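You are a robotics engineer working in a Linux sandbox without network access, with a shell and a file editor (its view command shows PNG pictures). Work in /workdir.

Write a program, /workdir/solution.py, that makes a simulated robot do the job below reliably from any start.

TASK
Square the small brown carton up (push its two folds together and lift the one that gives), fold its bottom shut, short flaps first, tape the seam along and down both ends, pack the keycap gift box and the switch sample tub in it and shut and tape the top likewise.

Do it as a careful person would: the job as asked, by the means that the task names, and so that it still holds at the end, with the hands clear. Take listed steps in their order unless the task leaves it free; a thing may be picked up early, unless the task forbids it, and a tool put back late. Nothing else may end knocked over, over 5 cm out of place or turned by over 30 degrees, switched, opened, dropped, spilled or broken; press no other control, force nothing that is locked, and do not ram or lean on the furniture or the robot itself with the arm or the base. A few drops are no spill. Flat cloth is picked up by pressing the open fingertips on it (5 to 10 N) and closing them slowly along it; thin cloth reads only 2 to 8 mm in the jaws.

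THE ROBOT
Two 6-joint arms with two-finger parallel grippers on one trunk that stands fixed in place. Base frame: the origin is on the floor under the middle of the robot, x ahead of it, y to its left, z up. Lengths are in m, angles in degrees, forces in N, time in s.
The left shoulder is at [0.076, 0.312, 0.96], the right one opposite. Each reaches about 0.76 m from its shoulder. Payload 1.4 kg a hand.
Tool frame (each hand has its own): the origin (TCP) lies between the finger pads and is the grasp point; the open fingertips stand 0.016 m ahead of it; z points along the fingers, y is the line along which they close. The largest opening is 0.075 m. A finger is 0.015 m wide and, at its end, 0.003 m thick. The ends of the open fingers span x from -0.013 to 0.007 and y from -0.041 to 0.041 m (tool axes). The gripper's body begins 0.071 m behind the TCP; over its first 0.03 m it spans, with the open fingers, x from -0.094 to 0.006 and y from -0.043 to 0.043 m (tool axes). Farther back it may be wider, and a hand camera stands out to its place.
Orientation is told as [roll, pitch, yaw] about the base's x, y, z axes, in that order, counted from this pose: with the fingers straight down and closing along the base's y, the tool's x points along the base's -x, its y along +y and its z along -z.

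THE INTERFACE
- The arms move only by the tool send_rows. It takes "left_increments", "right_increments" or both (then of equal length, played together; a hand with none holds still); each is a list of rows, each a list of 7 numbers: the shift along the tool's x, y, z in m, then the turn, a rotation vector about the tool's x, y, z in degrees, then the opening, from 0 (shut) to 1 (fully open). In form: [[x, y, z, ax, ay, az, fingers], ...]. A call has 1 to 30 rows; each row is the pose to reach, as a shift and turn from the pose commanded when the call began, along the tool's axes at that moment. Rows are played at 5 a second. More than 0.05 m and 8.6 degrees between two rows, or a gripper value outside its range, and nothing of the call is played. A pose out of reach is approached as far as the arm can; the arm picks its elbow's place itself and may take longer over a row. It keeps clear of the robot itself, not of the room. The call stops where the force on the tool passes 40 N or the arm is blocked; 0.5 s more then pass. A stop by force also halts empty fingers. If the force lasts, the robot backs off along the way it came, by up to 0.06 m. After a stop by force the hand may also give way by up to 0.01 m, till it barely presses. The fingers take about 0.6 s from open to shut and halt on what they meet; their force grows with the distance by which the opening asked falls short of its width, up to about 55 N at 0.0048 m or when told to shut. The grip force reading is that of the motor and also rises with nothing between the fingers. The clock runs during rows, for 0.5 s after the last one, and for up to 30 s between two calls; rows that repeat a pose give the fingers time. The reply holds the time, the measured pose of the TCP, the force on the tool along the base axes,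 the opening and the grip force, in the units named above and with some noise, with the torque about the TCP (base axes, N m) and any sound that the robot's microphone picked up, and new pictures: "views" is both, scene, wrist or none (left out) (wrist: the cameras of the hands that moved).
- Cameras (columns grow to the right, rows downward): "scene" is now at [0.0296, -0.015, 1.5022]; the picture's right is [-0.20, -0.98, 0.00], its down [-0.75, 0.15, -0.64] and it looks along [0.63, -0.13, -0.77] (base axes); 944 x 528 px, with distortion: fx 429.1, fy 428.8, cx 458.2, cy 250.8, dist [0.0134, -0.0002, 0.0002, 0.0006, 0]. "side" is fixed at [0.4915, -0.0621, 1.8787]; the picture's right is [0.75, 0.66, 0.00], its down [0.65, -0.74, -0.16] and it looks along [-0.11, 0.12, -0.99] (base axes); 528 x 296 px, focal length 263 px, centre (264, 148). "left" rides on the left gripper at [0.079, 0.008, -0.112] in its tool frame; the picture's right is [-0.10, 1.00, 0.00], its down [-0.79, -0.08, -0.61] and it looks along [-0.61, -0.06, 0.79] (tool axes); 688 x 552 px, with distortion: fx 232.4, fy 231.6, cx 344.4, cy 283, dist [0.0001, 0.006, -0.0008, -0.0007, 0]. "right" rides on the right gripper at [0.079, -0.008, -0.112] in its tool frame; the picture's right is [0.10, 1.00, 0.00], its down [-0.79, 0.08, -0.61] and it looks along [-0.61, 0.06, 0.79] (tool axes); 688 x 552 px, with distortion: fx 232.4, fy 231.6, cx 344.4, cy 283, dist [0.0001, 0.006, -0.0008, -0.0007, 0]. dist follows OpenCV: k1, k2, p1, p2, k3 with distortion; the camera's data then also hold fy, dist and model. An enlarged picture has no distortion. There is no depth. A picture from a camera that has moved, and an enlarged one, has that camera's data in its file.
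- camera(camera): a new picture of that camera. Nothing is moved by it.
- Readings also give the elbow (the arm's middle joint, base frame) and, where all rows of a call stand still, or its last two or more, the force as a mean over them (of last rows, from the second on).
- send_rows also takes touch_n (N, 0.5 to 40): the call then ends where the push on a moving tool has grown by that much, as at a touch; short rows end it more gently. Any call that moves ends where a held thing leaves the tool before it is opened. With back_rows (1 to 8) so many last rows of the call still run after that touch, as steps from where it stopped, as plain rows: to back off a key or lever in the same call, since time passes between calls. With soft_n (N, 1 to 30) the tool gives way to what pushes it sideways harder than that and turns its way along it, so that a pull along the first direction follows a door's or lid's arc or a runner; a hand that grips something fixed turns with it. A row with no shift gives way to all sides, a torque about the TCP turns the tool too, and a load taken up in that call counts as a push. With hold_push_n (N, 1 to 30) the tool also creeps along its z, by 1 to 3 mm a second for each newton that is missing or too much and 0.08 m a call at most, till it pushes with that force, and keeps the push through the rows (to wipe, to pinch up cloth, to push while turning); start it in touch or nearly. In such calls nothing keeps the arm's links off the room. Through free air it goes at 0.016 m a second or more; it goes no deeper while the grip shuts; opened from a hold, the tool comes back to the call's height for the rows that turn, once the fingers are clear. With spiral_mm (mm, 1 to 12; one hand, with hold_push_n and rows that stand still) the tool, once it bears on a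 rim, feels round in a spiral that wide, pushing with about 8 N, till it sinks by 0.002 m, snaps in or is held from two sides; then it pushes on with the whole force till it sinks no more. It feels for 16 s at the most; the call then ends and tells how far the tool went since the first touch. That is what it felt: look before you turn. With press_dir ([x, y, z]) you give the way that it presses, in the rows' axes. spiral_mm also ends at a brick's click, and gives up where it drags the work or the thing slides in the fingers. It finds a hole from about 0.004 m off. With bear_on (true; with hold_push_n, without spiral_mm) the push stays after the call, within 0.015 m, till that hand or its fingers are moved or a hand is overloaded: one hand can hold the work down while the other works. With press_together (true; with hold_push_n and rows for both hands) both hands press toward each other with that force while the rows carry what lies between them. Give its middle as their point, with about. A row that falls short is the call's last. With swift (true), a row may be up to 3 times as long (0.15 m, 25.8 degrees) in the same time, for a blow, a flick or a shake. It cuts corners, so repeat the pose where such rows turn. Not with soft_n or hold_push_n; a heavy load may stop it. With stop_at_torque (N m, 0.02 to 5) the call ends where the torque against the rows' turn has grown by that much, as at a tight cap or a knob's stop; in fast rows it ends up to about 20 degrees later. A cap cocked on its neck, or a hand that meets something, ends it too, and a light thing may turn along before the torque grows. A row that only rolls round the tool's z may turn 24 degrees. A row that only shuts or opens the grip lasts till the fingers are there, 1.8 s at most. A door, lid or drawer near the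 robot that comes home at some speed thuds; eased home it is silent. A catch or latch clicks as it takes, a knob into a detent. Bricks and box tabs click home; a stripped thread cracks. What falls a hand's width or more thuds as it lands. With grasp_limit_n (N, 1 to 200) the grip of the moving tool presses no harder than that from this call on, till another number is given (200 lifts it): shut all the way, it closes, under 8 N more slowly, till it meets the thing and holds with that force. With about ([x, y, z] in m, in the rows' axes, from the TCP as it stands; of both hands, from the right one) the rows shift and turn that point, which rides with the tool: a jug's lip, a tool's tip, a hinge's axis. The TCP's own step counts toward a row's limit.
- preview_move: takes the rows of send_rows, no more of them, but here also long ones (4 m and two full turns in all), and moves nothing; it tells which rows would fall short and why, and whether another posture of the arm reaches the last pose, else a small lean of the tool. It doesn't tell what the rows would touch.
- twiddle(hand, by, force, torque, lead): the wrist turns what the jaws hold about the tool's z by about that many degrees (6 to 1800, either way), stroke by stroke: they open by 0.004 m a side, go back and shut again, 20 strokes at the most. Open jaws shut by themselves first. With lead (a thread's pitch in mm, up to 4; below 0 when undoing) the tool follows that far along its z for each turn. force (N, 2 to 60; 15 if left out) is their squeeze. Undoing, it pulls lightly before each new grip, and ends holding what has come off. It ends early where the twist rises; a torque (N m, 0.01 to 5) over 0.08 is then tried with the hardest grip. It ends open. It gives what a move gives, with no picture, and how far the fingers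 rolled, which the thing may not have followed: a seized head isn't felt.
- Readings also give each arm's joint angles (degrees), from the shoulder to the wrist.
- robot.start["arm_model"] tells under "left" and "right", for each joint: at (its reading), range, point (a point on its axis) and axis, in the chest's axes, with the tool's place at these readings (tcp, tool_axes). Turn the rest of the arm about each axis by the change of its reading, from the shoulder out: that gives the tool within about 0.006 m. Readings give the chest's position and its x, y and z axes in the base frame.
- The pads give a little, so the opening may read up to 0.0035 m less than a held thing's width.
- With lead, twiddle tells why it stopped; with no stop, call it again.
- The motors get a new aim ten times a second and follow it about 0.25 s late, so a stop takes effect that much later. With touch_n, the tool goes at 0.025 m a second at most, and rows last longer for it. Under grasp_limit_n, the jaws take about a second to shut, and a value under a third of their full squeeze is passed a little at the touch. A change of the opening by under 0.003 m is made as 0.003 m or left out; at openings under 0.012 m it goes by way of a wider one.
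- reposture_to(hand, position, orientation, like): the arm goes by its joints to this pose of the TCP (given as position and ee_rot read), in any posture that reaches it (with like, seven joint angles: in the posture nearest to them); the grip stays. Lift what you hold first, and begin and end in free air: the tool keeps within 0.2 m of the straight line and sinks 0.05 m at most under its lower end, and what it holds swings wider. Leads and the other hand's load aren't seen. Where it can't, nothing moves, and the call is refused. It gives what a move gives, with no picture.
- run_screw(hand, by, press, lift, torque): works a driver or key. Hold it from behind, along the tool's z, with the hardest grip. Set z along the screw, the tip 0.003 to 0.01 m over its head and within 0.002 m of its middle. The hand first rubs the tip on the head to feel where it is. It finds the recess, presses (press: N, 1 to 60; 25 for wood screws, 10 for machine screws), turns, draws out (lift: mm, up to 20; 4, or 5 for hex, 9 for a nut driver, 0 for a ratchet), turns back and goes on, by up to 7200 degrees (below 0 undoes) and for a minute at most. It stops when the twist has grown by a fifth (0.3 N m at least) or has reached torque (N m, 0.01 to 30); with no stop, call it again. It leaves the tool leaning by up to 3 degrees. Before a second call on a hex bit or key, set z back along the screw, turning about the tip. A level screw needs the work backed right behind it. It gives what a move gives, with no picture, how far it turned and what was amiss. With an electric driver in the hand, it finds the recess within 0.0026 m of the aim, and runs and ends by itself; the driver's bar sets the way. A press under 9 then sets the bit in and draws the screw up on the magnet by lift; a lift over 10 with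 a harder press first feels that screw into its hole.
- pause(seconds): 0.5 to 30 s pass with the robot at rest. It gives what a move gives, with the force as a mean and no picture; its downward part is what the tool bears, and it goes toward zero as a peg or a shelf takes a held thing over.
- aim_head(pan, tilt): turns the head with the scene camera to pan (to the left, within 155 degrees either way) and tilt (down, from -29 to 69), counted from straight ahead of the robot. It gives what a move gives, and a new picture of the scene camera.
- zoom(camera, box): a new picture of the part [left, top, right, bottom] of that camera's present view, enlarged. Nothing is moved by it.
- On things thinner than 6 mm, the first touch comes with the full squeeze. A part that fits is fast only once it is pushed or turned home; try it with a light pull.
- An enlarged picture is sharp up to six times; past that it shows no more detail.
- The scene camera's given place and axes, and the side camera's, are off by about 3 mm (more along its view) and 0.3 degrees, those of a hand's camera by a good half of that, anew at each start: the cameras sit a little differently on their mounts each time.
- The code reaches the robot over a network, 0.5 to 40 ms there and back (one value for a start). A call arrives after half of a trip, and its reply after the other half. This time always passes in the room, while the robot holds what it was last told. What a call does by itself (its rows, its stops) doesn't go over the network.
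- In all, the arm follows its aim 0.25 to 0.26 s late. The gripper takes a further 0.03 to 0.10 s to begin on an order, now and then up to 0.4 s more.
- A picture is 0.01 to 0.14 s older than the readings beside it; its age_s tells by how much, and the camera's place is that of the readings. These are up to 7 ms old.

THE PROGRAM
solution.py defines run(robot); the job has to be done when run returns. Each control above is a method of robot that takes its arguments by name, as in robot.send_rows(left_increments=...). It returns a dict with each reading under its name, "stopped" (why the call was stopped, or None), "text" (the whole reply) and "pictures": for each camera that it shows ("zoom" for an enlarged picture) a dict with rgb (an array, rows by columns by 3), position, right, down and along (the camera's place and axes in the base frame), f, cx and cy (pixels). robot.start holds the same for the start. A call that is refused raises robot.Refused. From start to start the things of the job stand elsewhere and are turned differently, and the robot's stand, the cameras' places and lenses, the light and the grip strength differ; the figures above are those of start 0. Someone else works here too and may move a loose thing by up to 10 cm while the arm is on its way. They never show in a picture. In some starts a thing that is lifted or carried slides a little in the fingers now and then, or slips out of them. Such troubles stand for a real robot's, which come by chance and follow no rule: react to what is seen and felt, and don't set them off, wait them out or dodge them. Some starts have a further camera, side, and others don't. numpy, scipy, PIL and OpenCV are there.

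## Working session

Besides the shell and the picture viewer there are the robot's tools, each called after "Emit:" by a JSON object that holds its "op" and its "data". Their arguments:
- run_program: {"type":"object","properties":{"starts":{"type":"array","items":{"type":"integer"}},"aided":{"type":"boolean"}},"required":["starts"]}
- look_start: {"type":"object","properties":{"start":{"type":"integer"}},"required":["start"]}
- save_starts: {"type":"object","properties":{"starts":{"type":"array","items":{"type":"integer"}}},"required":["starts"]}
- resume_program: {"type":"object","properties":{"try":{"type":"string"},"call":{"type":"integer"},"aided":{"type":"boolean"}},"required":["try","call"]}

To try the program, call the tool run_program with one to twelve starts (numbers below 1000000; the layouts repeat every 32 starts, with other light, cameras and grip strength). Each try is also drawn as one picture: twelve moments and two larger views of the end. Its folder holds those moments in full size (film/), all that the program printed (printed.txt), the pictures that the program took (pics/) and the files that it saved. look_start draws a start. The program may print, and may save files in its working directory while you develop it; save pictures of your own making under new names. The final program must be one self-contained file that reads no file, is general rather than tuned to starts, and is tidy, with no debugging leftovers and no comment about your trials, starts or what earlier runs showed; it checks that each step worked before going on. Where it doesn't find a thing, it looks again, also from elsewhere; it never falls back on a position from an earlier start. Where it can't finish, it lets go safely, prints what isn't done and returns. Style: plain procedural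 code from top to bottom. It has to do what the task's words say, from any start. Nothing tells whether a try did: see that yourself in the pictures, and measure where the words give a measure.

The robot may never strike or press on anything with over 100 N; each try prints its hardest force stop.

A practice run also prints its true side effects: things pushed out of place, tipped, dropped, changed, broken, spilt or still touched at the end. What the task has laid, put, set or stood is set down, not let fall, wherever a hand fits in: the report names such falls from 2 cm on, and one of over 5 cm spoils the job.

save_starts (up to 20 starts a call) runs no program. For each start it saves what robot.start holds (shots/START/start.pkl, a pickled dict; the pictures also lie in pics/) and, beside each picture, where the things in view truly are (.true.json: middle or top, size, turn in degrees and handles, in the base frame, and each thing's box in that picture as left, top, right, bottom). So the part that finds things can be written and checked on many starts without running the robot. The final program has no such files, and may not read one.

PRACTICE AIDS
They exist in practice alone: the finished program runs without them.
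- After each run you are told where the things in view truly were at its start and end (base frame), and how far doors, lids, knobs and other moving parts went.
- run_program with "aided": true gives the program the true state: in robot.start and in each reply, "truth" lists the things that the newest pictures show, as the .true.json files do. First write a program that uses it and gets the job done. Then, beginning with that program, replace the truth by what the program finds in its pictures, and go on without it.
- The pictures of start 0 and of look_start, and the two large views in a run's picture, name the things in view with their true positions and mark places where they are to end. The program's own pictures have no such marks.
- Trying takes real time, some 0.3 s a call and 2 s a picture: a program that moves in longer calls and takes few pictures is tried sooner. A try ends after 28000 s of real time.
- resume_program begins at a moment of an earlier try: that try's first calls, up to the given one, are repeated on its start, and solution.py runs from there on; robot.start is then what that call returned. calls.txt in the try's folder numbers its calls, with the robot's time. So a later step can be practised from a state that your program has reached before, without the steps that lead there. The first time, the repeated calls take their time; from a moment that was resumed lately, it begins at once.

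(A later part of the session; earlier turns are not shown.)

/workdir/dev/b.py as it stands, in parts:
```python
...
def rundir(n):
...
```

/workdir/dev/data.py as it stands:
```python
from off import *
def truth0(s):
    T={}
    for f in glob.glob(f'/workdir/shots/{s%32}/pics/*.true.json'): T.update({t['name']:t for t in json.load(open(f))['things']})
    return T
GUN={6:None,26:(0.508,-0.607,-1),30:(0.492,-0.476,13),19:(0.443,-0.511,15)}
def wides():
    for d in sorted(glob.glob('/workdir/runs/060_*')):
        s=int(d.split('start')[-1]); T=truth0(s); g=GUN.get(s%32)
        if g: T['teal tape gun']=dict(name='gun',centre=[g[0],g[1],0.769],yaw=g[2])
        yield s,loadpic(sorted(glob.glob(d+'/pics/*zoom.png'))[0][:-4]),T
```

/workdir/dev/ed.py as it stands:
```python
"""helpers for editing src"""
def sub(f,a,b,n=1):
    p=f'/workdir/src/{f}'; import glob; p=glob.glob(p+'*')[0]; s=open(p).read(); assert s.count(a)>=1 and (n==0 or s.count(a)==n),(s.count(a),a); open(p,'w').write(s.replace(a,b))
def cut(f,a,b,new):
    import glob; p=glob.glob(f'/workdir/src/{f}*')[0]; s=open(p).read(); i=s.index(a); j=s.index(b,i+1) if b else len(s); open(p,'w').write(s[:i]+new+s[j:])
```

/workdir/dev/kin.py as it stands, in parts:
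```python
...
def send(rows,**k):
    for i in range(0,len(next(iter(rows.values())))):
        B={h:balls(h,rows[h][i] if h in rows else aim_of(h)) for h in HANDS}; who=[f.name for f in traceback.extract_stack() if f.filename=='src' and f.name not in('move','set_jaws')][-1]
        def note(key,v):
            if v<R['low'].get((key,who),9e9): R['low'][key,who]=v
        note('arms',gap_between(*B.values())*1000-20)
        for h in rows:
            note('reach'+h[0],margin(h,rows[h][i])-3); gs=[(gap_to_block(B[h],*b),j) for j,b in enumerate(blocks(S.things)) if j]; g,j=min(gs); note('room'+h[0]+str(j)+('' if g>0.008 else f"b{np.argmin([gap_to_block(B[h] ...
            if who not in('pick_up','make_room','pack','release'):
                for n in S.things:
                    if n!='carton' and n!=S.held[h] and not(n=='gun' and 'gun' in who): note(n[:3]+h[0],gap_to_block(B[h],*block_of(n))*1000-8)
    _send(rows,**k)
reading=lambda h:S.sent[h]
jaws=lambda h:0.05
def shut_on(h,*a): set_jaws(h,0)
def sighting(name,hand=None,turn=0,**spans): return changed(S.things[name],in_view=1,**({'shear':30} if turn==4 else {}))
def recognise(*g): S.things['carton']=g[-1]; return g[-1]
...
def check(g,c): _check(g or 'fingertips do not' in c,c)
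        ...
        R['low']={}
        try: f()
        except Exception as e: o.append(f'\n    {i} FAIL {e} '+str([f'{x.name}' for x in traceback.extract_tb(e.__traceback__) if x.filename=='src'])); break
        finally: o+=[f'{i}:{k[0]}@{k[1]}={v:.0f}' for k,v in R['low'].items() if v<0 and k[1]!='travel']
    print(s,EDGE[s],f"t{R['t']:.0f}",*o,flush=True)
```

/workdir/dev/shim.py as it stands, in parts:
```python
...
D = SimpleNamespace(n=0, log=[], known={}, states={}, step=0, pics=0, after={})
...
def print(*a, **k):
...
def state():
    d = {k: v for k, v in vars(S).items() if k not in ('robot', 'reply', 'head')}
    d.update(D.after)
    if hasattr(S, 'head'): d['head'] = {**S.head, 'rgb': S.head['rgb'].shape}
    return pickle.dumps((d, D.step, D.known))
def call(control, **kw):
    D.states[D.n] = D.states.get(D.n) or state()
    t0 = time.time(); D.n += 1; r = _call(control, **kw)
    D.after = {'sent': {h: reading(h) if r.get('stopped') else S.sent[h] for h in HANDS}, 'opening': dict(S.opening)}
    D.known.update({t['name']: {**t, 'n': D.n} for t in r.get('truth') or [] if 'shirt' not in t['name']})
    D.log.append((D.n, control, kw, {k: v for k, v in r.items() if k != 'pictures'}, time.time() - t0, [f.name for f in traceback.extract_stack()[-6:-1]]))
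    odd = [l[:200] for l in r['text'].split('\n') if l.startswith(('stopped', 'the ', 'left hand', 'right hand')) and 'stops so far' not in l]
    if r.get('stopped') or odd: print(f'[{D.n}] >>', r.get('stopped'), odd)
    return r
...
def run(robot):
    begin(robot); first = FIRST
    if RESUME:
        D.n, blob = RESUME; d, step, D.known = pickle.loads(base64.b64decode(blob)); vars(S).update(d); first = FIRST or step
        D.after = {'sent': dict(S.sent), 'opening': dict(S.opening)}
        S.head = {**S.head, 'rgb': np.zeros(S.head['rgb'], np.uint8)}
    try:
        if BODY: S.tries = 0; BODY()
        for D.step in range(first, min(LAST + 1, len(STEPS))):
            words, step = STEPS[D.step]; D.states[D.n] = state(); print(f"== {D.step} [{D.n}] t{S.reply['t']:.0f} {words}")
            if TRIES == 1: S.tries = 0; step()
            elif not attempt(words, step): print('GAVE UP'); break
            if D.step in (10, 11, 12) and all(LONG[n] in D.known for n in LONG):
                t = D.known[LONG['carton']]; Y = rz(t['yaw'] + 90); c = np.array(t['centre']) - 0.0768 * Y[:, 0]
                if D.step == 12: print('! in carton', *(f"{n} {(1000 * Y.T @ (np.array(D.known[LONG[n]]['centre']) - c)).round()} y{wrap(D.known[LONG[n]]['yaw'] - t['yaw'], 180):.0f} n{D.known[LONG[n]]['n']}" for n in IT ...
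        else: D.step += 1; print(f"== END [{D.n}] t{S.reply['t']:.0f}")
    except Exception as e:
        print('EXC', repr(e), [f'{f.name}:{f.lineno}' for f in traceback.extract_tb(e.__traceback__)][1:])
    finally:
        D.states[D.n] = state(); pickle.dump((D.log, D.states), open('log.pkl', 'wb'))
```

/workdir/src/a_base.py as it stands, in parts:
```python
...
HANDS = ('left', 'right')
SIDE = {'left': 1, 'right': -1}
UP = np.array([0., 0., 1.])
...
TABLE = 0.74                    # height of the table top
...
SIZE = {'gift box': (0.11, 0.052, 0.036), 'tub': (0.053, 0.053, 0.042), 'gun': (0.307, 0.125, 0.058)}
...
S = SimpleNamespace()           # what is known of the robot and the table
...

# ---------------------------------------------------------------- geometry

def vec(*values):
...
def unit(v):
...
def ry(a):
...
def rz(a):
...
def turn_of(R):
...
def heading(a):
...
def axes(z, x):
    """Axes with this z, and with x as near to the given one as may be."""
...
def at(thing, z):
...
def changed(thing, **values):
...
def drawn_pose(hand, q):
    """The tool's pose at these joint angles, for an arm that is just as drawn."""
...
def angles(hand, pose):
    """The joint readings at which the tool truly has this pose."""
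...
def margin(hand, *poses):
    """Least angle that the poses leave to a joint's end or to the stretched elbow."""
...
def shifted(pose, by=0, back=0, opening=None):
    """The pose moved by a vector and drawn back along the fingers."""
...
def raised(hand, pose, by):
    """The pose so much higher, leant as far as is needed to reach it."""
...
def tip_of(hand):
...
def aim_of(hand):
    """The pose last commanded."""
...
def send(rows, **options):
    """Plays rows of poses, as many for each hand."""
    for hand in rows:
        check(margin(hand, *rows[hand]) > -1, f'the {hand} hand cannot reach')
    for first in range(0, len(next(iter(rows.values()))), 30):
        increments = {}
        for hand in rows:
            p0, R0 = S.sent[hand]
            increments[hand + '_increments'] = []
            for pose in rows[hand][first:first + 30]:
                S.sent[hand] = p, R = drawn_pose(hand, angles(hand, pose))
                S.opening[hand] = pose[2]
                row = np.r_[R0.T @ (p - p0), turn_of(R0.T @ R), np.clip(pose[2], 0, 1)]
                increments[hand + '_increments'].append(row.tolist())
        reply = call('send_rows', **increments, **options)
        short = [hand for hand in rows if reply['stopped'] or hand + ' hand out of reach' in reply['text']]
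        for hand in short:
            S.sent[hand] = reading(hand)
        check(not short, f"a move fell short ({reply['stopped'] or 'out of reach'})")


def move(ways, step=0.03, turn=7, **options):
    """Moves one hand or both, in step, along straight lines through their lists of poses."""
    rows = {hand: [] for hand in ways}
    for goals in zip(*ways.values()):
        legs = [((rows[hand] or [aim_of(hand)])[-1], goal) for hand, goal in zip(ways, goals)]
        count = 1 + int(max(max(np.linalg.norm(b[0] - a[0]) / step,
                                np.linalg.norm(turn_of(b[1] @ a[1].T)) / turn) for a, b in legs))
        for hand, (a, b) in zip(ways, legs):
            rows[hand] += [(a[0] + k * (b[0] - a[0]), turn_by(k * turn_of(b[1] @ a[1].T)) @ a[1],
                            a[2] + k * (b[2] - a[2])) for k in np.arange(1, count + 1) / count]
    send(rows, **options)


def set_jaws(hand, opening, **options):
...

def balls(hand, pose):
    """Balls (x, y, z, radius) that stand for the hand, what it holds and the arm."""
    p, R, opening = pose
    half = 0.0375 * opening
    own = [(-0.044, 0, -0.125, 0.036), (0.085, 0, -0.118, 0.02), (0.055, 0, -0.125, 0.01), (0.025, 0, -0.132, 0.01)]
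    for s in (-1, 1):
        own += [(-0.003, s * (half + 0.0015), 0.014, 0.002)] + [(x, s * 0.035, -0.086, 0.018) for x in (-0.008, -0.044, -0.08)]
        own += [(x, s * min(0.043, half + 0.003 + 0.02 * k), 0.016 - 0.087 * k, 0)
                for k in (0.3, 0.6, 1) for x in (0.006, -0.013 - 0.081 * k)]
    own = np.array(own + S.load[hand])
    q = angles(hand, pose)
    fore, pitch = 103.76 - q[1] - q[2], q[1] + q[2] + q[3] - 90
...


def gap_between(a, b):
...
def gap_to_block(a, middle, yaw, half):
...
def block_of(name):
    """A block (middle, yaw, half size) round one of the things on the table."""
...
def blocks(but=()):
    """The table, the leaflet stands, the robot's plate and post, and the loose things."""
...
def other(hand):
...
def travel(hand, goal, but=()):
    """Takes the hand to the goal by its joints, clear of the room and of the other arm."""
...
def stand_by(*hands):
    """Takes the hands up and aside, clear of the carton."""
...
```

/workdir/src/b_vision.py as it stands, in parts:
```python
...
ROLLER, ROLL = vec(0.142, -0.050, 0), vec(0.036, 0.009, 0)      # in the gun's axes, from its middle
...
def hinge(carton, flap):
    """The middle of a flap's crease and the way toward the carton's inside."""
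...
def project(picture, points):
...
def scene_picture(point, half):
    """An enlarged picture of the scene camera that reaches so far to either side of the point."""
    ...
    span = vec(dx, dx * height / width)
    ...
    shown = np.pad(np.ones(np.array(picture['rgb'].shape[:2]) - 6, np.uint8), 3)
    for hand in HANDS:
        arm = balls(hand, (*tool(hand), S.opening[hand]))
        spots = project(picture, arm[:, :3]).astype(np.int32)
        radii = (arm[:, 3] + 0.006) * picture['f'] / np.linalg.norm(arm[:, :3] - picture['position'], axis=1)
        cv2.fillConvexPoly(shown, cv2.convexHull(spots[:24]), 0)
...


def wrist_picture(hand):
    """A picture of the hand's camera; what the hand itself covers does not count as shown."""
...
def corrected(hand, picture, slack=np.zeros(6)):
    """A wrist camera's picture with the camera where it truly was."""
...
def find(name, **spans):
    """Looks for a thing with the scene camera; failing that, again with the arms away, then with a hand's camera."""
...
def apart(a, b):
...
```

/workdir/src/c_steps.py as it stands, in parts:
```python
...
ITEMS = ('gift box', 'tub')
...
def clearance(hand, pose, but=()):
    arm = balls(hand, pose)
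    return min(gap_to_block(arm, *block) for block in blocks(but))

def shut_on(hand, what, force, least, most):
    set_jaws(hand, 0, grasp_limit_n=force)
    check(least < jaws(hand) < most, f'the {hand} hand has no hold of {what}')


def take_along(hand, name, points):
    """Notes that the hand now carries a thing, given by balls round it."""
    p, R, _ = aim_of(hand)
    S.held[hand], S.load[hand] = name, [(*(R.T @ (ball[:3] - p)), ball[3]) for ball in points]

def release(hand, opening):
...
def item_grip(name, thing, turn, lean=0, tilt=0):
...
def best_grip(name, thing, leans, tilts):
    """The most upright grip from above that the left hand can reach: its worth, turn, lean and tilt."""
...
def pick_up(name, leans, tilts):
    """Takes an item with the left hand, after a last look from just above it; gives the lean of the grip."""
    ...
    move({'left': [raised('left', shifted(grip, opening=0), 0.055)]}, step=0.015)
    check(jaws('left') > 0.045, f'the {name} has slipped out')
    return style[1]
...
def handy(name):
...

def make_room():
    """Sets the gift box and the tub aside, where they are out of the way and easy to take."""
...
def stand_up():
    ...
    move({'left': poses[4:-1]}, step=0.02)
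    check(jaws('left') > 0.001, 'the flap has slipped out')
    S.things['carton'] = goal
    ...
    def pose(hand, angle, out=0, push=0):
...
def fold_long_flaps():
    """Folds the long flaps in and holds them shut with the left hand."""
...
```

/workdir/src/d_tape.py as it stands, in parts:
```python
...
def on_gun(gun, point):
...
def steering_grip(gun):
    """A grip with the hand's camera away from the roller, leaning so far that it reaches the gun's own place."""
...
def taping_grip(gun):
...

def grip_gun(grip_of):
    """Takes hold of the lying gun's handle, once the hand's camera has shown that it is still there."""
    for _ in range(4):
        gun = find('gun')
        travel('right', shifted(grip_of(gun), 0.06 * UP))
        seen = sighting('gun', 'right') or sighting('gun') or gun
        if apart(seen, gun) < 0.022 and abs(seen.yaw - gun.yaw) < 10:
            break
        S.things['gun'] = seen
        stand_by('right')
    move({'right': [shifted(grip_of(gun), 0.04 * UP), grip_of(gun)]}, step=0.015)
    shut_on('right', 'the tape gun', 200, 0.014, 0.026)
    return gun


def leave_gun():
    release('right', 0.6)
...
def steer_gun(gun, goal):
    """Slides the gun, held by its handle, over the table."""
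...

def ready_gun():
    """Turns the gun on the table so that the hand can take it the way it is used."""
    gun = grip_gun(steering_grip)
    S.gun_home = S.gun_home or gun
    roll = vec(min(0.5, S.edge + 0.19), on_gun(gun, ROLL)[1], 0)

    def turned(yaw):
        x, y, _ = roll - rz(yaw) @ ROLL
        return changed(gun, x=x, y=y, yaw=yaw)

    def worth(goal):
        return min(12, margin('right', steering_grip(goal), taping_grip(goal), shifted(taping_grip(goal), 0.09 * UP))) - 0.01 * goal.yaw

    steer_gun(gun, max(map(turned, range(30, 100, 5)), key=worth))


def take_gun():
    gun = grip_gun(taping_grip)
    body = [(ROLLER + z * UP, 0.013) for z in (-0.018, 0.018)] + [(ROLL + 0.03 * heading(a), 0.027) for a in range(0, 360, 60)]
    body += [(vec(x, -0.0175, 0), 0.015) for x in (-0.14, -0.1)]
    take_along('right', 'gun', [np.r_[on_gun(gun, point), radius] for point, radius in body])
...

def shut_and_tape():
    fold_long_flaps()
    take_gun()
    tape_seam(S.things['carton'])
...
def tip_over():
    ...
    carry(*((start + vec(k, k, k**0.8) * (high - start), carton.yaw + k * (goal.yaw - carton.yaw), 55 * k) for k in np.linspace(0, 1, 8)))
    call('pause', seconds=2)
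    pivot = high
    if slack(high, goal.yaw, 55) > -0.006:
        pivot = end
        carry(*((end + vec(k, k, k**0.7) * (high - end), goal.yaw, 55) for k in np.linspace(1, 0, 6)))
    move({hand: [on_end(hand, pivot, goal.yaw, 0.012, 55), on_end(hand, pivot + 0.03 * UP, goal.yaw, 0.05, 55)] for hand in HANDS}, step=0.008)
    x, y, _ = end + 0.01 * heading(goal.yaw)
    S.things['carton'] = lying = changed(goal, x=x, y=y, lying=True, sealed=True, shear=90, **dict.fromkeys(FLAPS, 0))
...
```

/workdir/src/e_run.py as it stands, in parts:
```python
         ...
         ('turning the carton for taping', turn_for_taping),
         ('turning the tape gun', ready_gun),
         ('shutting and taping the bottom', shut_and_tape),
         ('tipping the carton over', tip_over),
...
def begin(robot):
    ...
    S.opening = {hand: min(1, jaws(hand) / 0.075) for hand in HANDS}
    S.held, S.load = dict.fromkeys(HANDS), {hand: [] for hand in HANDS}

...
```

View /workdir/tmp/m.jpg

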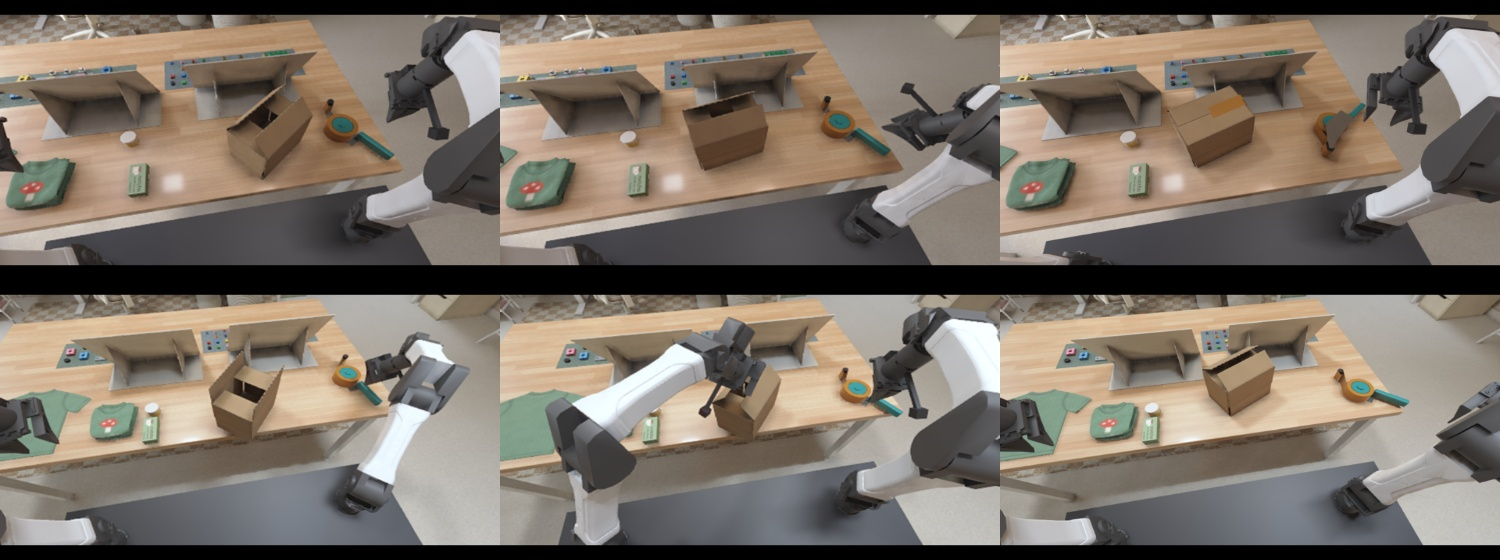

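```bash
cd /workdir/dev && cat > heard.py <<'E'
"""heard.py RUN_START...: sounds per roll_to call"""
import sys,pickle
from b import rundir
for n in sys.argv[1:]:
    L,St=pickle.load(open(rundir(n)+'/log.pkl','rb')); o=''; last=0
    for e in L:
        if e[1]=='send_rows' and 'roll_to' in e[5]:
            if e[0]-last>8: o+=f'\n{n} [{e[0]}] '
            last=e[0]; h=str(e[3].get('heard')); o+=('r'*h.count('rip')+'S'*h.count('snap')+('?'+h if h!='None' and 'rip' not in h and 'snap' not in h else '')) or '.'; o+=' '
    print(o,end='')
E
python3 heard.py 79_0 79_7 79_1 81_3 81_2 81_9 81_12 81_14 81_29; echo; python3 lg.py 81_2 174 188 | cut -c1-110; python3 lg.py 81_29 42 50 | cut -c1-110; sed -n '/== 1 /,/== 2 /p' ../runs/081_start29/log.txt | grep '^\[' | cut -c1-100; python3 lg.py 81_22 56 66 | cut -c1-110; sed -n '/== 1 /,/== 2 /p' ../runs/081_start22/log.txt | grep '^\[' | cut -c1-100
```

```text
79_0 [201] . . . r . . . r r r rr r r r . . . r r r S . 
79_0 [384] . . r rS . . . r rr r rrr r r r . . . r r r rSS . 
79_7 [211] . . . r . . . r r r rrr r r r . . r . r r S . 
79_7 [422] . . r rS r . . r r r rrr r r r . . . r r r rS S 
79_1 [223] . . . r r . . r r r rrr r r r . . . r r r S . 
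79_1 [405] . . r rS r . . r rr r rrr r r r . . . r r r rSS . 
81_3 [188] . . . . . 
81_3 [223] . . r r . . r . rr r 
81_2 [197] . . r r r . . r r r rrr r r r . . . r r r S . 
81_2 [380] . . rrrSS rrS . . . r r r rrr r r r . . . r r r rSS . 
81_9 [212] . . . r . . . r rr r rrr r r r . . . r r r S . 
81_9 [394] . . r rS . . . r rr r rrr r r r . . . r r r rSS . 
81_12 [217] . . . r r . . r r r rrr r r r . . . r r r S . 
81_12 [403] . . r rS r . . r rr r rrr r r r . . . r r r rSS . 
81_14 [204] . . . r . . . r rr r rrr r r r . . . . r r r S . 
81_14 [396] . . r rS . . . r rr r rrr r r r . . . r r r rSS . 
81_29 [215] . . . r . . . r rr r rr r r r . . . r r r S . 
81_29 [399] . . r rS . . . r rr r rrr r r r . . . r r r rSS . 
174 t375 fold_pair | l n12 tip 479,-95,996 d -0,1,-2 F 6,-6,2 E -0.6,0.6,0.7 o0.0 | r n12 tip 356,-225,996 d 0
175 t380 travel | l n18 tip 304,420,1004 d 1,-1,-1 F 3,2,2 E -0.4,0.2,1.0 o0.0 
176 t381 travel | r n6 tip 304,-419,1004 d 0,2,-0 F 1,-0,1 E -0.2,-0.3,0.7 o0.0 
178 t389 travel | l n24 tip 375,-114,990 d 1,0,0 F -4,5,-4 E -0.2,0.2,0.1 o74.8 
179 t394 fold_long_flaps | l n17 tip 369,-111,920 d 12,-18,18 F 0,-1,13 E 0.2,0.8,-7.0 o37.8 
180 t396 fold_long_flaps | l n6 tip 366,-108,913 d 23,-32,30 F -2,2,24 E 0.3,0.5,-13.4 o37.8 
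182 t401 travel | r n18 tip 379,-489,815 d -0,-1,1 F -1,1,2 E 1.7,0.7,-2.6 o45.1 
184 t406 travel | r n18 tip 304,-422,1004 d 1,-1,-0 F -1,-0,-2 E -0.1,0.1,0.9 o45.1 
186 t410 travel | r n18 tip 379,-489,815 d 0,-1,1 F -0,0,1 E 1.0,0.6,-1.5 o45.1 
188 t415 travel | r n18 tip 304,-422,1005 d 0,-1,0 F -3,2,-3 E -0.0,-0.1,-0.4 o45.1 
43 t80 travel | l n1 tip 434,77,795 d -2,0,2 F 2,-2,-0 E 0.2,0.6,-2.1 o75.0 
44 t82 pick_up | l n4 tip 436,76,750 d 0,-0,2 F 0,-1,2 E 0.2,0.5,-1.9 o75.0 
45 t85 shut_on | l n1 tip 436,77,749 d 1,0,1 F -1,1,-0 E 0.1,0.0,-0.6 o51.2 
46 t86 pick_up | l n4 tip 436,76,803 d 0,0,0 F 2,-1,0 E 0.0,0.0,0.0 o37.8 
47 t88 set_down | l n6 tip 435,77,775 d 0,0,0 F -3,2,1 E 0.0,0.0,0.0 o22.8 
48 t89 release | l n1 tip 435,77,775 d 0,0,-0 F -1,0,1 E -0.0,-0.0,0.1 o61.8 
49 t90 back_away | l n3 tip 436,76,807 d 1,-1,-3 F 1,1,-1 E -0.2,-0.4,2.6 o61.8 
50 t91 back_away | l n3 tip 435,78,843 d 0,1,-2 F -1,-0,-1 E -0.3,-0.5,2.2 o61.8 
[40] gift box 434,75 y85 v1.00 e.85 c.59 T 434,82,758 y84
[42] w gift box 435,76 y84 v.66 e.94 c.93 T 434,82,758 y84
[46] >> stopped in row 4 (left hand): the held thing left the tool; the commanded pose is now the me
[47] >> stopped in row 5 (left hand): the force on the tool passed its limit at 40 N (the readings a
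[52] gift box 436,75 y85 v1.00 e.87 c.59 T 435,80,758 y85
[54] w gift box 436,75 y85 v.66 e.91 c.92 T 435,80,758 y85
[64] w gift box 356,265 y0 v.66 e.94 c.82 T 357,268,758 y180
[65] tub 638,38 y0 v1.01 e.91 c.94 T 636,43,761 y-69
[67] w tub 638,44 y0 v1.00 e.62 c.95 T 636,43,761 y-69
[77] w tub 474,266 y0 v1.00 e.87 c.96 T 476,268,761 y-68
56 t100 travel | l n1 tip 685,20,804 d 0,0,-1 F 7,-2,-2 E -0.1,0.0,0.6 o75.2 
57 t101 pick_up | l n3 tip 684,20,762 d -0,0,1 F -4,1,1 E 1.9,-1.6,-1.7 o75.2 
58 t103 shut_on | l n1 tip 684,20,761 d -0,-0,0 F 0,1,0 E 0.4,-0.4,-0.4 o52.0 
59 t105 pick_up | l n4 tip 684,21,813 d -1,1,-3 F 8,-3,-2 E -0.5,0.2,0.9 o52.0 
60 t107 travel | l n11 tip 539,266,813 d -1,1,-2 F 1,0,-1 E -1.9,0.1,2.3 o52.0 
61 t108 make_room | l n3 tip 538,266,775 d -2,1,2 F -3,1,15 E 11.6,-0.1,-10.7 o52.0 
62 t110 make_room | l n3 tip 538,265,772 d 0,0,0 F 1,0,13 E 0.0,0.0,0.0 o52.0 
63 t111 set_down | l n2 tip 538,265,771 d 0,0,0 F -0,-1,13 E 0.0,0.0,0.0 o52.0 
64 t113 release | l n1 tip 539,264,772 d 0,-1,1 F 1,-0,2 E 2.6,-0.0,-2.6 o61.2 
65 t114 back_away | l n3 tip 514,265,791 d -0,-0,-3 F 2,-0,-2 E -7.8,0.2,7.6 o61.2 
66 t115 back_away | l n3 tip 490,266,814 d -0,1,-3 F 3,0,-2 E -8.5,0.1,8.2 o61.2 
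[40] gift box 466,146 y-2 v1.00 e.89 c.69 T 467,147,758 y178
[42] w gift box 466,148 y-1 v.66 e.81 c.79 T 467,147,758 y178
[52] w gift box 406,267 y-0 v.66 e.91 c.84 T 408,265,758 y180
[53] tub 679,23 y0 v1.01 e.93 c.96 T 680,23,761 y140
[55] w tub 675,29 y0 v1.00 e.88 c.75 T 680,23,761 y140
[62] >> stopped in row 3 (left hand): the force on the tool passed its limit at 43 N (the readings a
[63] >> stopped in row 2 (left hand): the force on the tool passed its limit at 44 N (the readings a
[68] tub 665,-84 y0 v1.01 e.27 c.95 T 514,262,761 y-176
[70] tub 665,-82 y0 v1.01 e.23 c.96 T 514,262,761 y-176
[72] w tub 561,-85 y0 v.02 e.00 c.50 T 514,262,761 y-176
[76] tub 665,-82 y0 v1.01 e.24 c.95 T 514,262,761 y-176
[78] tub 665,-83 y0 v1.01 e.24 c.94 T 514,262,761 y-176
[80] w tub 561,-85 y0 v.02 e.00 c.50 T 514,262,761 y-176
```

```bash
cd /workdir/dev && python3 - <<'E'
import pickle
from b import rundir
L,St=pickle.load(open(rundir('81_6')+'/log.pkl','rb'))
for e in L:
    if e[1]=='send_rows' and e[0] in (212,218,219,220): print(e[0],e[3]['left_position'],e[3]['left_wrist_force'],e[3]['right_opening'], (e[2].get('left_increments') or [0])[-1])
print([e[3]['text'][:400] for e in L if e[0]==219 and e[1]=='send_rows'])
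E
sed -n '/== 7 /,$p' ../runs/081_start6/log.txt | grep '^\[' | cut -c1-130 | tail -12; cat lg.py
```

```text
212 [0.4154, -0.0563, 0.9275] [-1.0, 1.4, 24.0] 0.0 [0.027745801597612224, 0.002516873574392203, 0.006892341813528827, -0.5377248219178213, 5.771444813886878, 0.4349255437533816, 0.5]
218 [0.4154, -0.0563, 0.9273] [-1.6, 1.8, 22.7] 0.0219 0
219 [0.4234, -0.0648, 0.9376] [-0.8, -0.4, 7.4] 0.0 0
220 [0.4076, -0.0516, 0.9606] [0.5, -1.7, -0.4] 0.0 [-0.002390958321723734, 0.0004250686688274627, -0.034111542296208205, -0.000937677685890784, -0.002958860255431847, 0.000925910605448235, 0.5]
['t: 469.6\nleft_position: [0.4234, -0.0648, 0.9376]\nleft_ee_rot: [-1.5, -35.1, -35.9]\nleft_wrist_force: [-0.8, -0.4, 7.4]\nleft_torque: [-0.09, -0.05, 0.02]\nleft_opening: 0.0382\nleft_grasp_force: 1.2\nleft_joint angles: [45.8, 32.5, 0.0, 76.5, 36.1, 94.1, 8.1]\nleft_elbow: [0.173, 0.184, 1.183]\nright_position: [0.4559, -0.6275, 0.8528]\nright_ee_rot: [2.1, 19.8, -145.7]\nright_wrist_force: [-0.6, -0.8, 0']
[194] carton 481,-109 y50 f19 n15 v1.00 e.63 c.74 T 484,-108,866 y50 t90 Kbf=17 fbf=16 lbf=92 rbf=92 Kw=92 lw=88 rw=88
[197] carton 480,-109 y50 v.96 e.66 c.62 T 484,-108,866 y50 t90 Kbf=17 fbf=16 lbf=92 rbf=92 Kw=92 lw=88 rw=88
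[209] carton 478,-112 y51 f42 n42 v1.00 e.64 c.79 T 481,-111,866 y52 t90 Kbf=40 fbf=43 lbf=92 rbf=92 ftf=2 Kw=93 lw=87 rw=87
[213] gun 478,-607 y28 v.62 e.91 c.91 T 483,-607,769 y29
[215] w gun 480,-613 y34 v.45 e.86 c.23 T 483,-607,769 y29
[216] gun 479,-607 y28 v.91 e.83 c.88 T 483,-607,769 y29
[219] >> stopped in row 7 (right hand): the held thing left the tool; the commanded pose is now the measured one ['stopped in row 
[228] carton 474,-110 y50 f54 n55 v1.00 e.70 c.79 T 479,-109,866 y50 t90 Kbf=53 fbf=53 lbf=92 rbf=91 Kw=92 lw=88 rw=88
[232] gun 491,-630 y48 v.26 e.96 c.82 T 495,-629,769 y48
[235] gun 491,-629 y47 v1.00 e.83 c.91 T 495,-629,769 y48
[236] carton 581,-88 y34 f54 n56 v.90 e.73 c.65 T 587,-89,866 y34 t90 Kbf=90 fbf=53 lbf=92 rbf=91 Ktf=3 Kw=93 lw=87 rw=87
[240] gun 490,-630 y48 v1.00 e.84 c.91 T 495,-629,769 y48
"""lg.py RUN from to: the log's calls"""
import sys,pickle,numpy as np
from b import rundir,source
exec(compile(source(),'src','exec'))
L,St=pickle.load(open(rundir(sys.argv[1])+'/log.pkl','rb')); f=lambda v,n=0:','.join(f'{x:.{n}f}' for x in v)
def est(h):
    q=angles(h,tool(h)); dq=angles(h,aim_of(h))-q; J=jacobian(h,q); r=0.016*tool(h)[1][:,2]
    A=J.T@np.vstack([np.degrees(np.eye(3)),np.cross(r,np.eye(3)).T])/STIFFNESS[:,None]; w=vec(3,3,3,1,1,1)
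    return np.linalg.lstsq(A*w[:,None],dq*w,rcond=None)[0]
for l in L:
    if l[1]=='send_rows' and int(sys.argv[2])<=l[0]<=int(sys.argv[3]):
        vars(S).update(pickle.loads(St[l[0]])[0]); S.reply=l[3]; o=f"{l[0]} t{l[3]['t']:.0f} {[w for w in l[5] if w not in ('send','move','set_jaws')][-1]}"
        for h in HANDS:
            if h+'_increments' in l[2]: o+=f" | {h[0]} n{len(l[2][h+'_increments'])} tip {f(tip_of(h)*1000)} d {f((tool(h)[0]-aim_of(h)[0])*1000)} F {f(l[3][h+'_wrist_force'])} E {f(est(h),1)} o{jaws(h)*1000:.1f}"
        print(o,l[3].get('heard') or '')
```

```bash
cd /workdir/dev && python3 - <<'E'
from ed import *
cut('a',"    for first in range(0, len(next(iter(rows.values()))), 30):","def move(",'''    for first in range(0, len(next(iter(rows.values()))), 30):
        increments, ends = {}, {}
        for hand in rows:
            p0, R0 = S.sent[hand]
            poses = [(*drawn_pose(hand, angles(hand, pose)), pose[2]) for pose in rows[hand][first:first + 30]]
            increments[hand + '_increments'] = [np.r_[R0.T @ (p - p0), turn_of(R0.T @ R), np.clip(opening, 0, 1)].tolist() for p, R, opening in poses]
            ends[hand] = poses[-1]
        reply = call('send_rows', **increments, **options)
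        for hand, (p, R, opening) in ends.items():
            S.sent[hand], S.opening[hand] = (p, R), opening
        short = [hand for hand in HANDS if reply['stopped'] or hand + ' hand out of reach' in reply['text']]
        for hand in short:
            S.sent[hand] = reading(hand)
        check(not short, f"a move fell short ({reply['stopped'] or 'out of reach'})")


''')
sub('c','''    set_jaws(hand, 0, grasp_limit_n=force)
    check(least < jaws(hand) < most, f'the {hand} hand has no hold of {what}')
''','''    set_jaws(hand, 0, grasp_limit_n=force)
    S.least[hand] = least
    check(least < jaws(hand) < most, f'the {hand} hand has no hold of {what}')


def holds(hand):
    return S.held[hand] is not None and jaws(hand) > S.least[hand]
''')
sub('c',"check(jaws('left') > 0.045, f'the {name} has slipped out')","check(holds('left'), f'the {name} has slipped out')")
sub('d',"check(jaws('left') > 0.045, f'the {name} has slipped out')","check(holds('left'), f'the {name} has slipped out')")
sub('c',"check(jaws('left') > 0.001, 'the flap has slipped out')","check(holds('left'), 'the flap has slipped out')")
sub('e','''    for hand in HANDS:
        S.sent[hand] = reading(hand)
    actions = [(set_down, hand) for hand in HANDS if S.held[hand] and jaws(hand) > 0.001]
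''','''    call('pause', seconds=2)
    for hand in HANDS:
        if S.held[hand] in ITEMS:
            x, y, _ = tip_of(hand)
            S.things[S.held[hand]] = changed(S.things[S.held[hand]], x=x, y=y)
    actions = [(set_down, hand) for hand in HANDS if holds(hand)]
''')
sub('e',"    S.held, S.load = dict.fromkeys(HANDS), {hand: [] for hand in HANDS}","    S.held, S.load, S.least = dict.fromkeys(HANDS), {hand: [] for hand in HANDS}, dict.fromkeys(HANDS, 0)")
cut('c','def make_room','# ------','''def set_aside(name):
    """Moves an item to the best place that the hand can reach in the way that it has taken it."""
    find(name)
    lean = pick_up(name, range(-55, 11, 5), (0,) if name == 'tub' else range(-24, 25, 6))
    neighbours = [block_of(neighbour) for neighbour in S.things if neighbour != name]
    spots = [SimpleNamespace(x=x, y=y, yaw=0) for y in np.arange(0.265, 0.05, -0.025)
             for x in np.arange(S.edge + SIZE[name][0] / 2 + 0.015, min(0.56, S.edge + 0.25), 0.005)]

    def worth(spot):
        body = np.array([(spot.x + k * (SIZE[name][0] - 0.05) / 2, spot.y, TABLE + 0.02, 0.027) for k in (-1, 0, 1)])
        gap = min(0.035, *(gap_to_block(body, *block) for block in neighbours))
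        return 10 * gap - 2 * (gap < 0.012) + (spot.y > 0.23) - abs(spot.x - max(0.34, S.edge + 0.07) - 0.12 * (name == 'tub')) + spot.y

    spot = next((spot for spot in sorted(spots, key=worth, reverse=True) if best_grip(name, spot, (lean,), (0,))[0] > -50), None)
    check(spot, f'there is no place for the {name}')
    place = shifted(item_grip(name, spot, *best_grip(name, spot, (lean,), (0,))[1:]), opening=0)
    travel('left', raised('left', place, 0.055), but=[name])
    move({'left': [shifted(place, 0.012 * UP)]}, step=0.015)
    move({'left': [place]}, step=0.005)
    S.things[name] = spot
    release('left', 1)
    move({'left': [raised('left', shifted(place, opening=1), 0.06)]})
    S.things[name] = sighting(name, 'left') or find(name)
    check(apart(S.things[name], spot) < 0.03, f'the {name} is not where it was set down')


def make_room():
    """Sets the gift box and the tub aside, where they are out of the way and easy to take."""
    for name in 2 * sorted(ITEMS, key=lambda name: -S.things[name].y):
        if not handy(name):
            set_aside(name)
    stand_by('left')


''')
cut('d','def grip_gun','def leave_gun','''def grip_gun(grip_of):
    """Takes hold of the lying gun's handle, once the hand's camera has shown that it is still there."""
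    gun = find('gun')
    travel('right', shifted(grip_of(gun), 0.06 * UP))
    seen = sighting('gun', 'right') or sighting('gun')
    if seen is None or apart(seen, gun) > 0.022 or abs(seen.yaw - gun.yaw) > 12:
        stand_by('right')
        gun = find('gun')
        travel('right', shifted(grip_of(gun), 0.06 * UP))
    move({'right': [shifted(grip_of(gun), 0.04 * UP), grip_of(gun)]}, step=0.015)
    shut_on('right', 'the tape gun', 200, 0.014, 0.026)
    return gun


''')
cut('d','def ready_gun','def take_gun','''def ready_gun():
    """Turns the gun on the table so that the hand can take it the way it is used."""
    def spare(gun):
        return margin('right', taping_grip(gun), shifted(taping_grip(gun), 0.09 * UP))

    def turned(yaw):
        x, y, _ = roll - rz(yaw) @ ROLL
        return changed(gun, x=x, y=y, yaw=yaw)

    if spare(find('gun')) > 7:
        return
    gun = grip_gun(steering_grip)
    S.gun_home = S.gun_home or gun
    roll = vec(min(0.5, S.edge + 0.19), max(-0.52, on_gun(gun, ROLL)[1]), 0)
    steer_gun(gun, max(map(turned, range(30, 100, 5)), key=lambda goal: min(16, spare(goal), margin('right', steering_grip(goal))) - 0.01 * goal.yaw))


''')
sub('d','''def take_gun():
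    gun = grip_gun(taping_grip)
''','''def take_gun():
    gun = grip_gun(taping_grip)
    S.gun_home = S.gun_home or gun
''')
sub('d','''def shut_and_tape():
    fold_long_flaps()''','''def shut_and_tape():
    ready_gun()
    fold_long_flaps()''')
sub('e',"         ('turning the tape gun', ready_gun),\n","         ('turning the tape gun', ready_gun),\n")
s=open('shim.py').read()
s=s.replace("    d.update(D.after)\n","").replace("""    D.after = {'sent': {h: reading(h) if r.get('stopped') else S.sent[h] for h in HANDS}, 'opening': dict(S.opening)}\n""","").replace("""        D.after = {'sent': dict(S.sent), 'opening': dict(S.opening)}\n""","")
s=s.replace("if r.get('stopped') or odd: print(f'[{D.n}] >>', r.get('stopped'), odd)","if odd and not r.get('stopped'): print(f'[{D.n}] >>', odd)")
open('shim.py','w').write(s)
s=open('kin.py').read().replace("def shut_on(h,*a): set_jaws(h,0)","def shut_on(h,*a): set_jaws(h,0)\nholds=lambda h:True")
open('kin.py','w').write(s)
E
cat > xends.py <<'E'
def look_at(hand, point, normal):
    ch=np.random.default_rng(0); best=None; ob=blocks(); oa=balls(other(hand), aim_of(other(hand)))
    for _ in range(6000):
        d=unit(normal+ch.normal(size=3)*0.5+0.4*UP); eye=point+ch.uniform(0.12,0.22)*d
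        C=axes(-d+ch.normal(size=3)*0.3, ch.normal(size=3)); R=C@ry(37.6); p=eye-R@vec(0.079,0,-0.112)
        if (C.T@(point-eye))[0]<-0.01 and d@normal>0.5 and margin(hand,(p,R))>6:
            a=balls(hand,(p,R,1))
            if min(gap_between(a,oa),*(gap_to_block(a,*b) for b in ob))>0.025:
                w=d@normal-3*np.linalg.norm(eye-point)-0.5*(1+d@C[:,2])
                if best is None or w>best[0]: best=w,(p,R,1)
    travel(hand,best[1]); pic=corrected(hand,wrist_picture(hand)); return pic
def ends(tag):
    carton=find('carton'); top=hinge(carton,'far')[0][2]; out=[]
    for hand in HANDS:
        n=SIDE[hand]*heading(carton.yaw+90); c=at(carton,top-0.05)+0.1136*n; pic=look_at(hand,c,n)
        u,v=np.meshgrid(np.arange(-0.09,0.09,0.0004),np.arange(0.065,-0.065,-0.0004)); P=c+u[...,None]*np.cross(UP,n)+v[...,None]*UP
        out.append(cv2.remap(pic['rgb'],np.float32(project(pic,P)),None,cv2.INTER_CUBIC)); stand_by(hand)
    pic=scene_picture(at(carton,top),0.2); u,v=np.meshgrid(np.arange(-0.13,0.13,0.0004),np.arange(0.065,-0.065,-0.0004))
    out.insert(1,cv2.remap(pic['rgb'],np.float32(project(pic,at(carton,top)-u[...,None]*heading(carton.yaw+90)+v[...,None]*heading(carton.yaw))),None,cv2.INTER_CUBIC))
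    cv2.imwrite(f'ends_{tag}.jpg',np.hstack(out)[...,::-1])
STEPS=tuple((w,(lambda f=f,i=i:(f(),ends(i))) if f is shut_and_tape else f) for i,(w,f) in enumerate(STEPS))
E
python3 kin.py 22 6 29 3 7 15 ; python3 b.py QUIET=1 xends.py
```

```text
22 0.33 t8 
    1 FAIL there is no place for the gift box ['make_room', 'set_aside', 'check']
6 0.38 t8 
    1 FAIL there is no place for the gift box ['make_room', 'set_aside', 'check']
29 0.28 t9 
    1 FAIL there is no place for the gift box ['make_room', 'set_aside', 'check']
3 0.23 t7 
    1 FAIL there is no place for the gift box ['make_room', 'set_aside', 'check']
7 0.38 t8 
    1 FAIL there is no place for the tub ['make_room', 'set_aside', 'check']
15 0.38 t8 
    1 FAIL there is no place for the tub ['make_room', 'set_aside', 'check']
```

```bash
cd /workdir/dev && python3 - <<'E'
from ed import *
sub('a',"def balls(hand, pose):","def balls(hand, pose, laden=True):")
sub('a',"own = np.array(own + S.load[hand])","own = np.array(own + (S.load[hand] if laden else []))")
sub('c',"""    arm = balls(hand, pose)
    return min(gap_to_block""","""    arm = balls(hand, pose, laden=False)
    return min(gap_to_block""")
s=open('kin.py').read().replace("        try: f()\n","        if i>int(os.environ.get('LAST',99)): break\n        try: f()\n").replace("import sys,","import os,sys,").replace("*o,flush","*o,*([f'{n[:3]} {S.things[n].x:.3f},{S.things[n].y:.3f}' for n in ITEMS if n in S.things]),flush")
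open('kin.py','w').write(s)
E
nproc; (LAST=1 python3 kin.py $(seq 0 15) > ../tmp/k1 & LAST=1 python3 kin.py $(seq 16 31) > ../tmp/k2; wait); cat ../tmp/k1 ../tmp/k2
```

```text
2
0 0.33 t35 1:tubl@set_aside=-4 gif 0.405,0.265 tub 0.547,0.265
1 0.28 t35 gif 0.355,0.265 tub 0.477,0.265
2 0.23 t14 gif 0.340,0.265 tub 0.477,0.259
3 0.23 t14 gif 0.340,0.265 tub 0.513,0.301
4 0.33 t32 gif 0.405,0.265 tub 0.527,0.265
5 0.33 t27 gif 0.405,0.265 tub 0.527,0.265
6 0.38 t30 1:tubl@set_aside=-6 gif 0.455,0.265 tub 0.557,0.265
7 0.38 t31 gif 0.455,0.265 tub 0.557,0.265
8 0.33 t34 gif 0.405,0.265 tub 0.527,0.265
9 0.33 t27 gif 0.405,0.265 tub 0.527,0.265
10 0.33 t17 gif 0.473,0.261 tub 0.377,0.265
11 0.33 t28 gif 0.405,0.265 tub 0.527,0.265
12 0.33 t37 gif 0.405,0.265 tub 0.527,0.265
13 0.28 t33 gif 0.355,0.265 tub 0.477,0.265
14 0.23 t37 gif 0.340,0.265 tub 0.462,0.265
15 0.38 t36 gif 0.455,0.265 tub 0.557,0.265
16 0.23 t33 gif 0.340,0.265 tub 0.462,0.265
17 0.28 t30 gif 0.355,0.265 tub 0.477,0.265
18 0.28 t33 gif 0.360,0.265 tub 0.482,0.265
19 0.23 t27 gif 0.340,0.265 tub 0.462,0.265
20 0.33 t27 gif 0.405,0.265 tub 0.527,0.265
21 0.33 t35 gif 0.405,0.265 tub 0.527,0.265
22 0.33 t30 1:tubl@set_aside=-6 1:rooml1b24/45@pick_up=-0 gif 0.405,0.265 tub 0.527,0.265
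23 0.28 t45 1:rooml4b33/45@set_aside=-3 1:rooml4b25/37@set_aside=-3 1:rooml4b25/37@pick_up=-3 1:rooml4b33/45@pick_up=-3 gif 0.525,0.265 tub 0.407,0.265
24 0.38 t31 gif 0.455,0.265 tub 0.557,0.265
25 0.23 t30 gif 0.340,0.265 tub 0.462,0.265
26 0.28 t31 gif 0.355,0.265 tub 0.477,0.265
27 0.28 t31 gif 0.355,0.265 tub 0.477,0.265
28 0.38 t28 gif 0.455,0.265 tub 0.557,0.265
29 0.28 t31 gif 0.355,0.265 tub 0.477,0.265
30 0.23 t34 gif 0.340,0.265 tub 0.462,0.265
31 0.38 t40 gif 0.455,0.265 tub 0.557,0.265
```

```bash
cd /workdir/dev && sed -i "s/('pick_up','make_room','pack','release')/('pick_up','pack','release')/; s/if n!='carton' and n!=S.held\[h\] and/if n!='carton' and n!=S.held[h] and not(who=='set_aside' and np.hypot(*(at(S.things[n],0)-rows[h][i][0])[:2])<0.01) and/" kin.py && python3 b.py QUIET=1 xends.py
```

```text
(no output)
```

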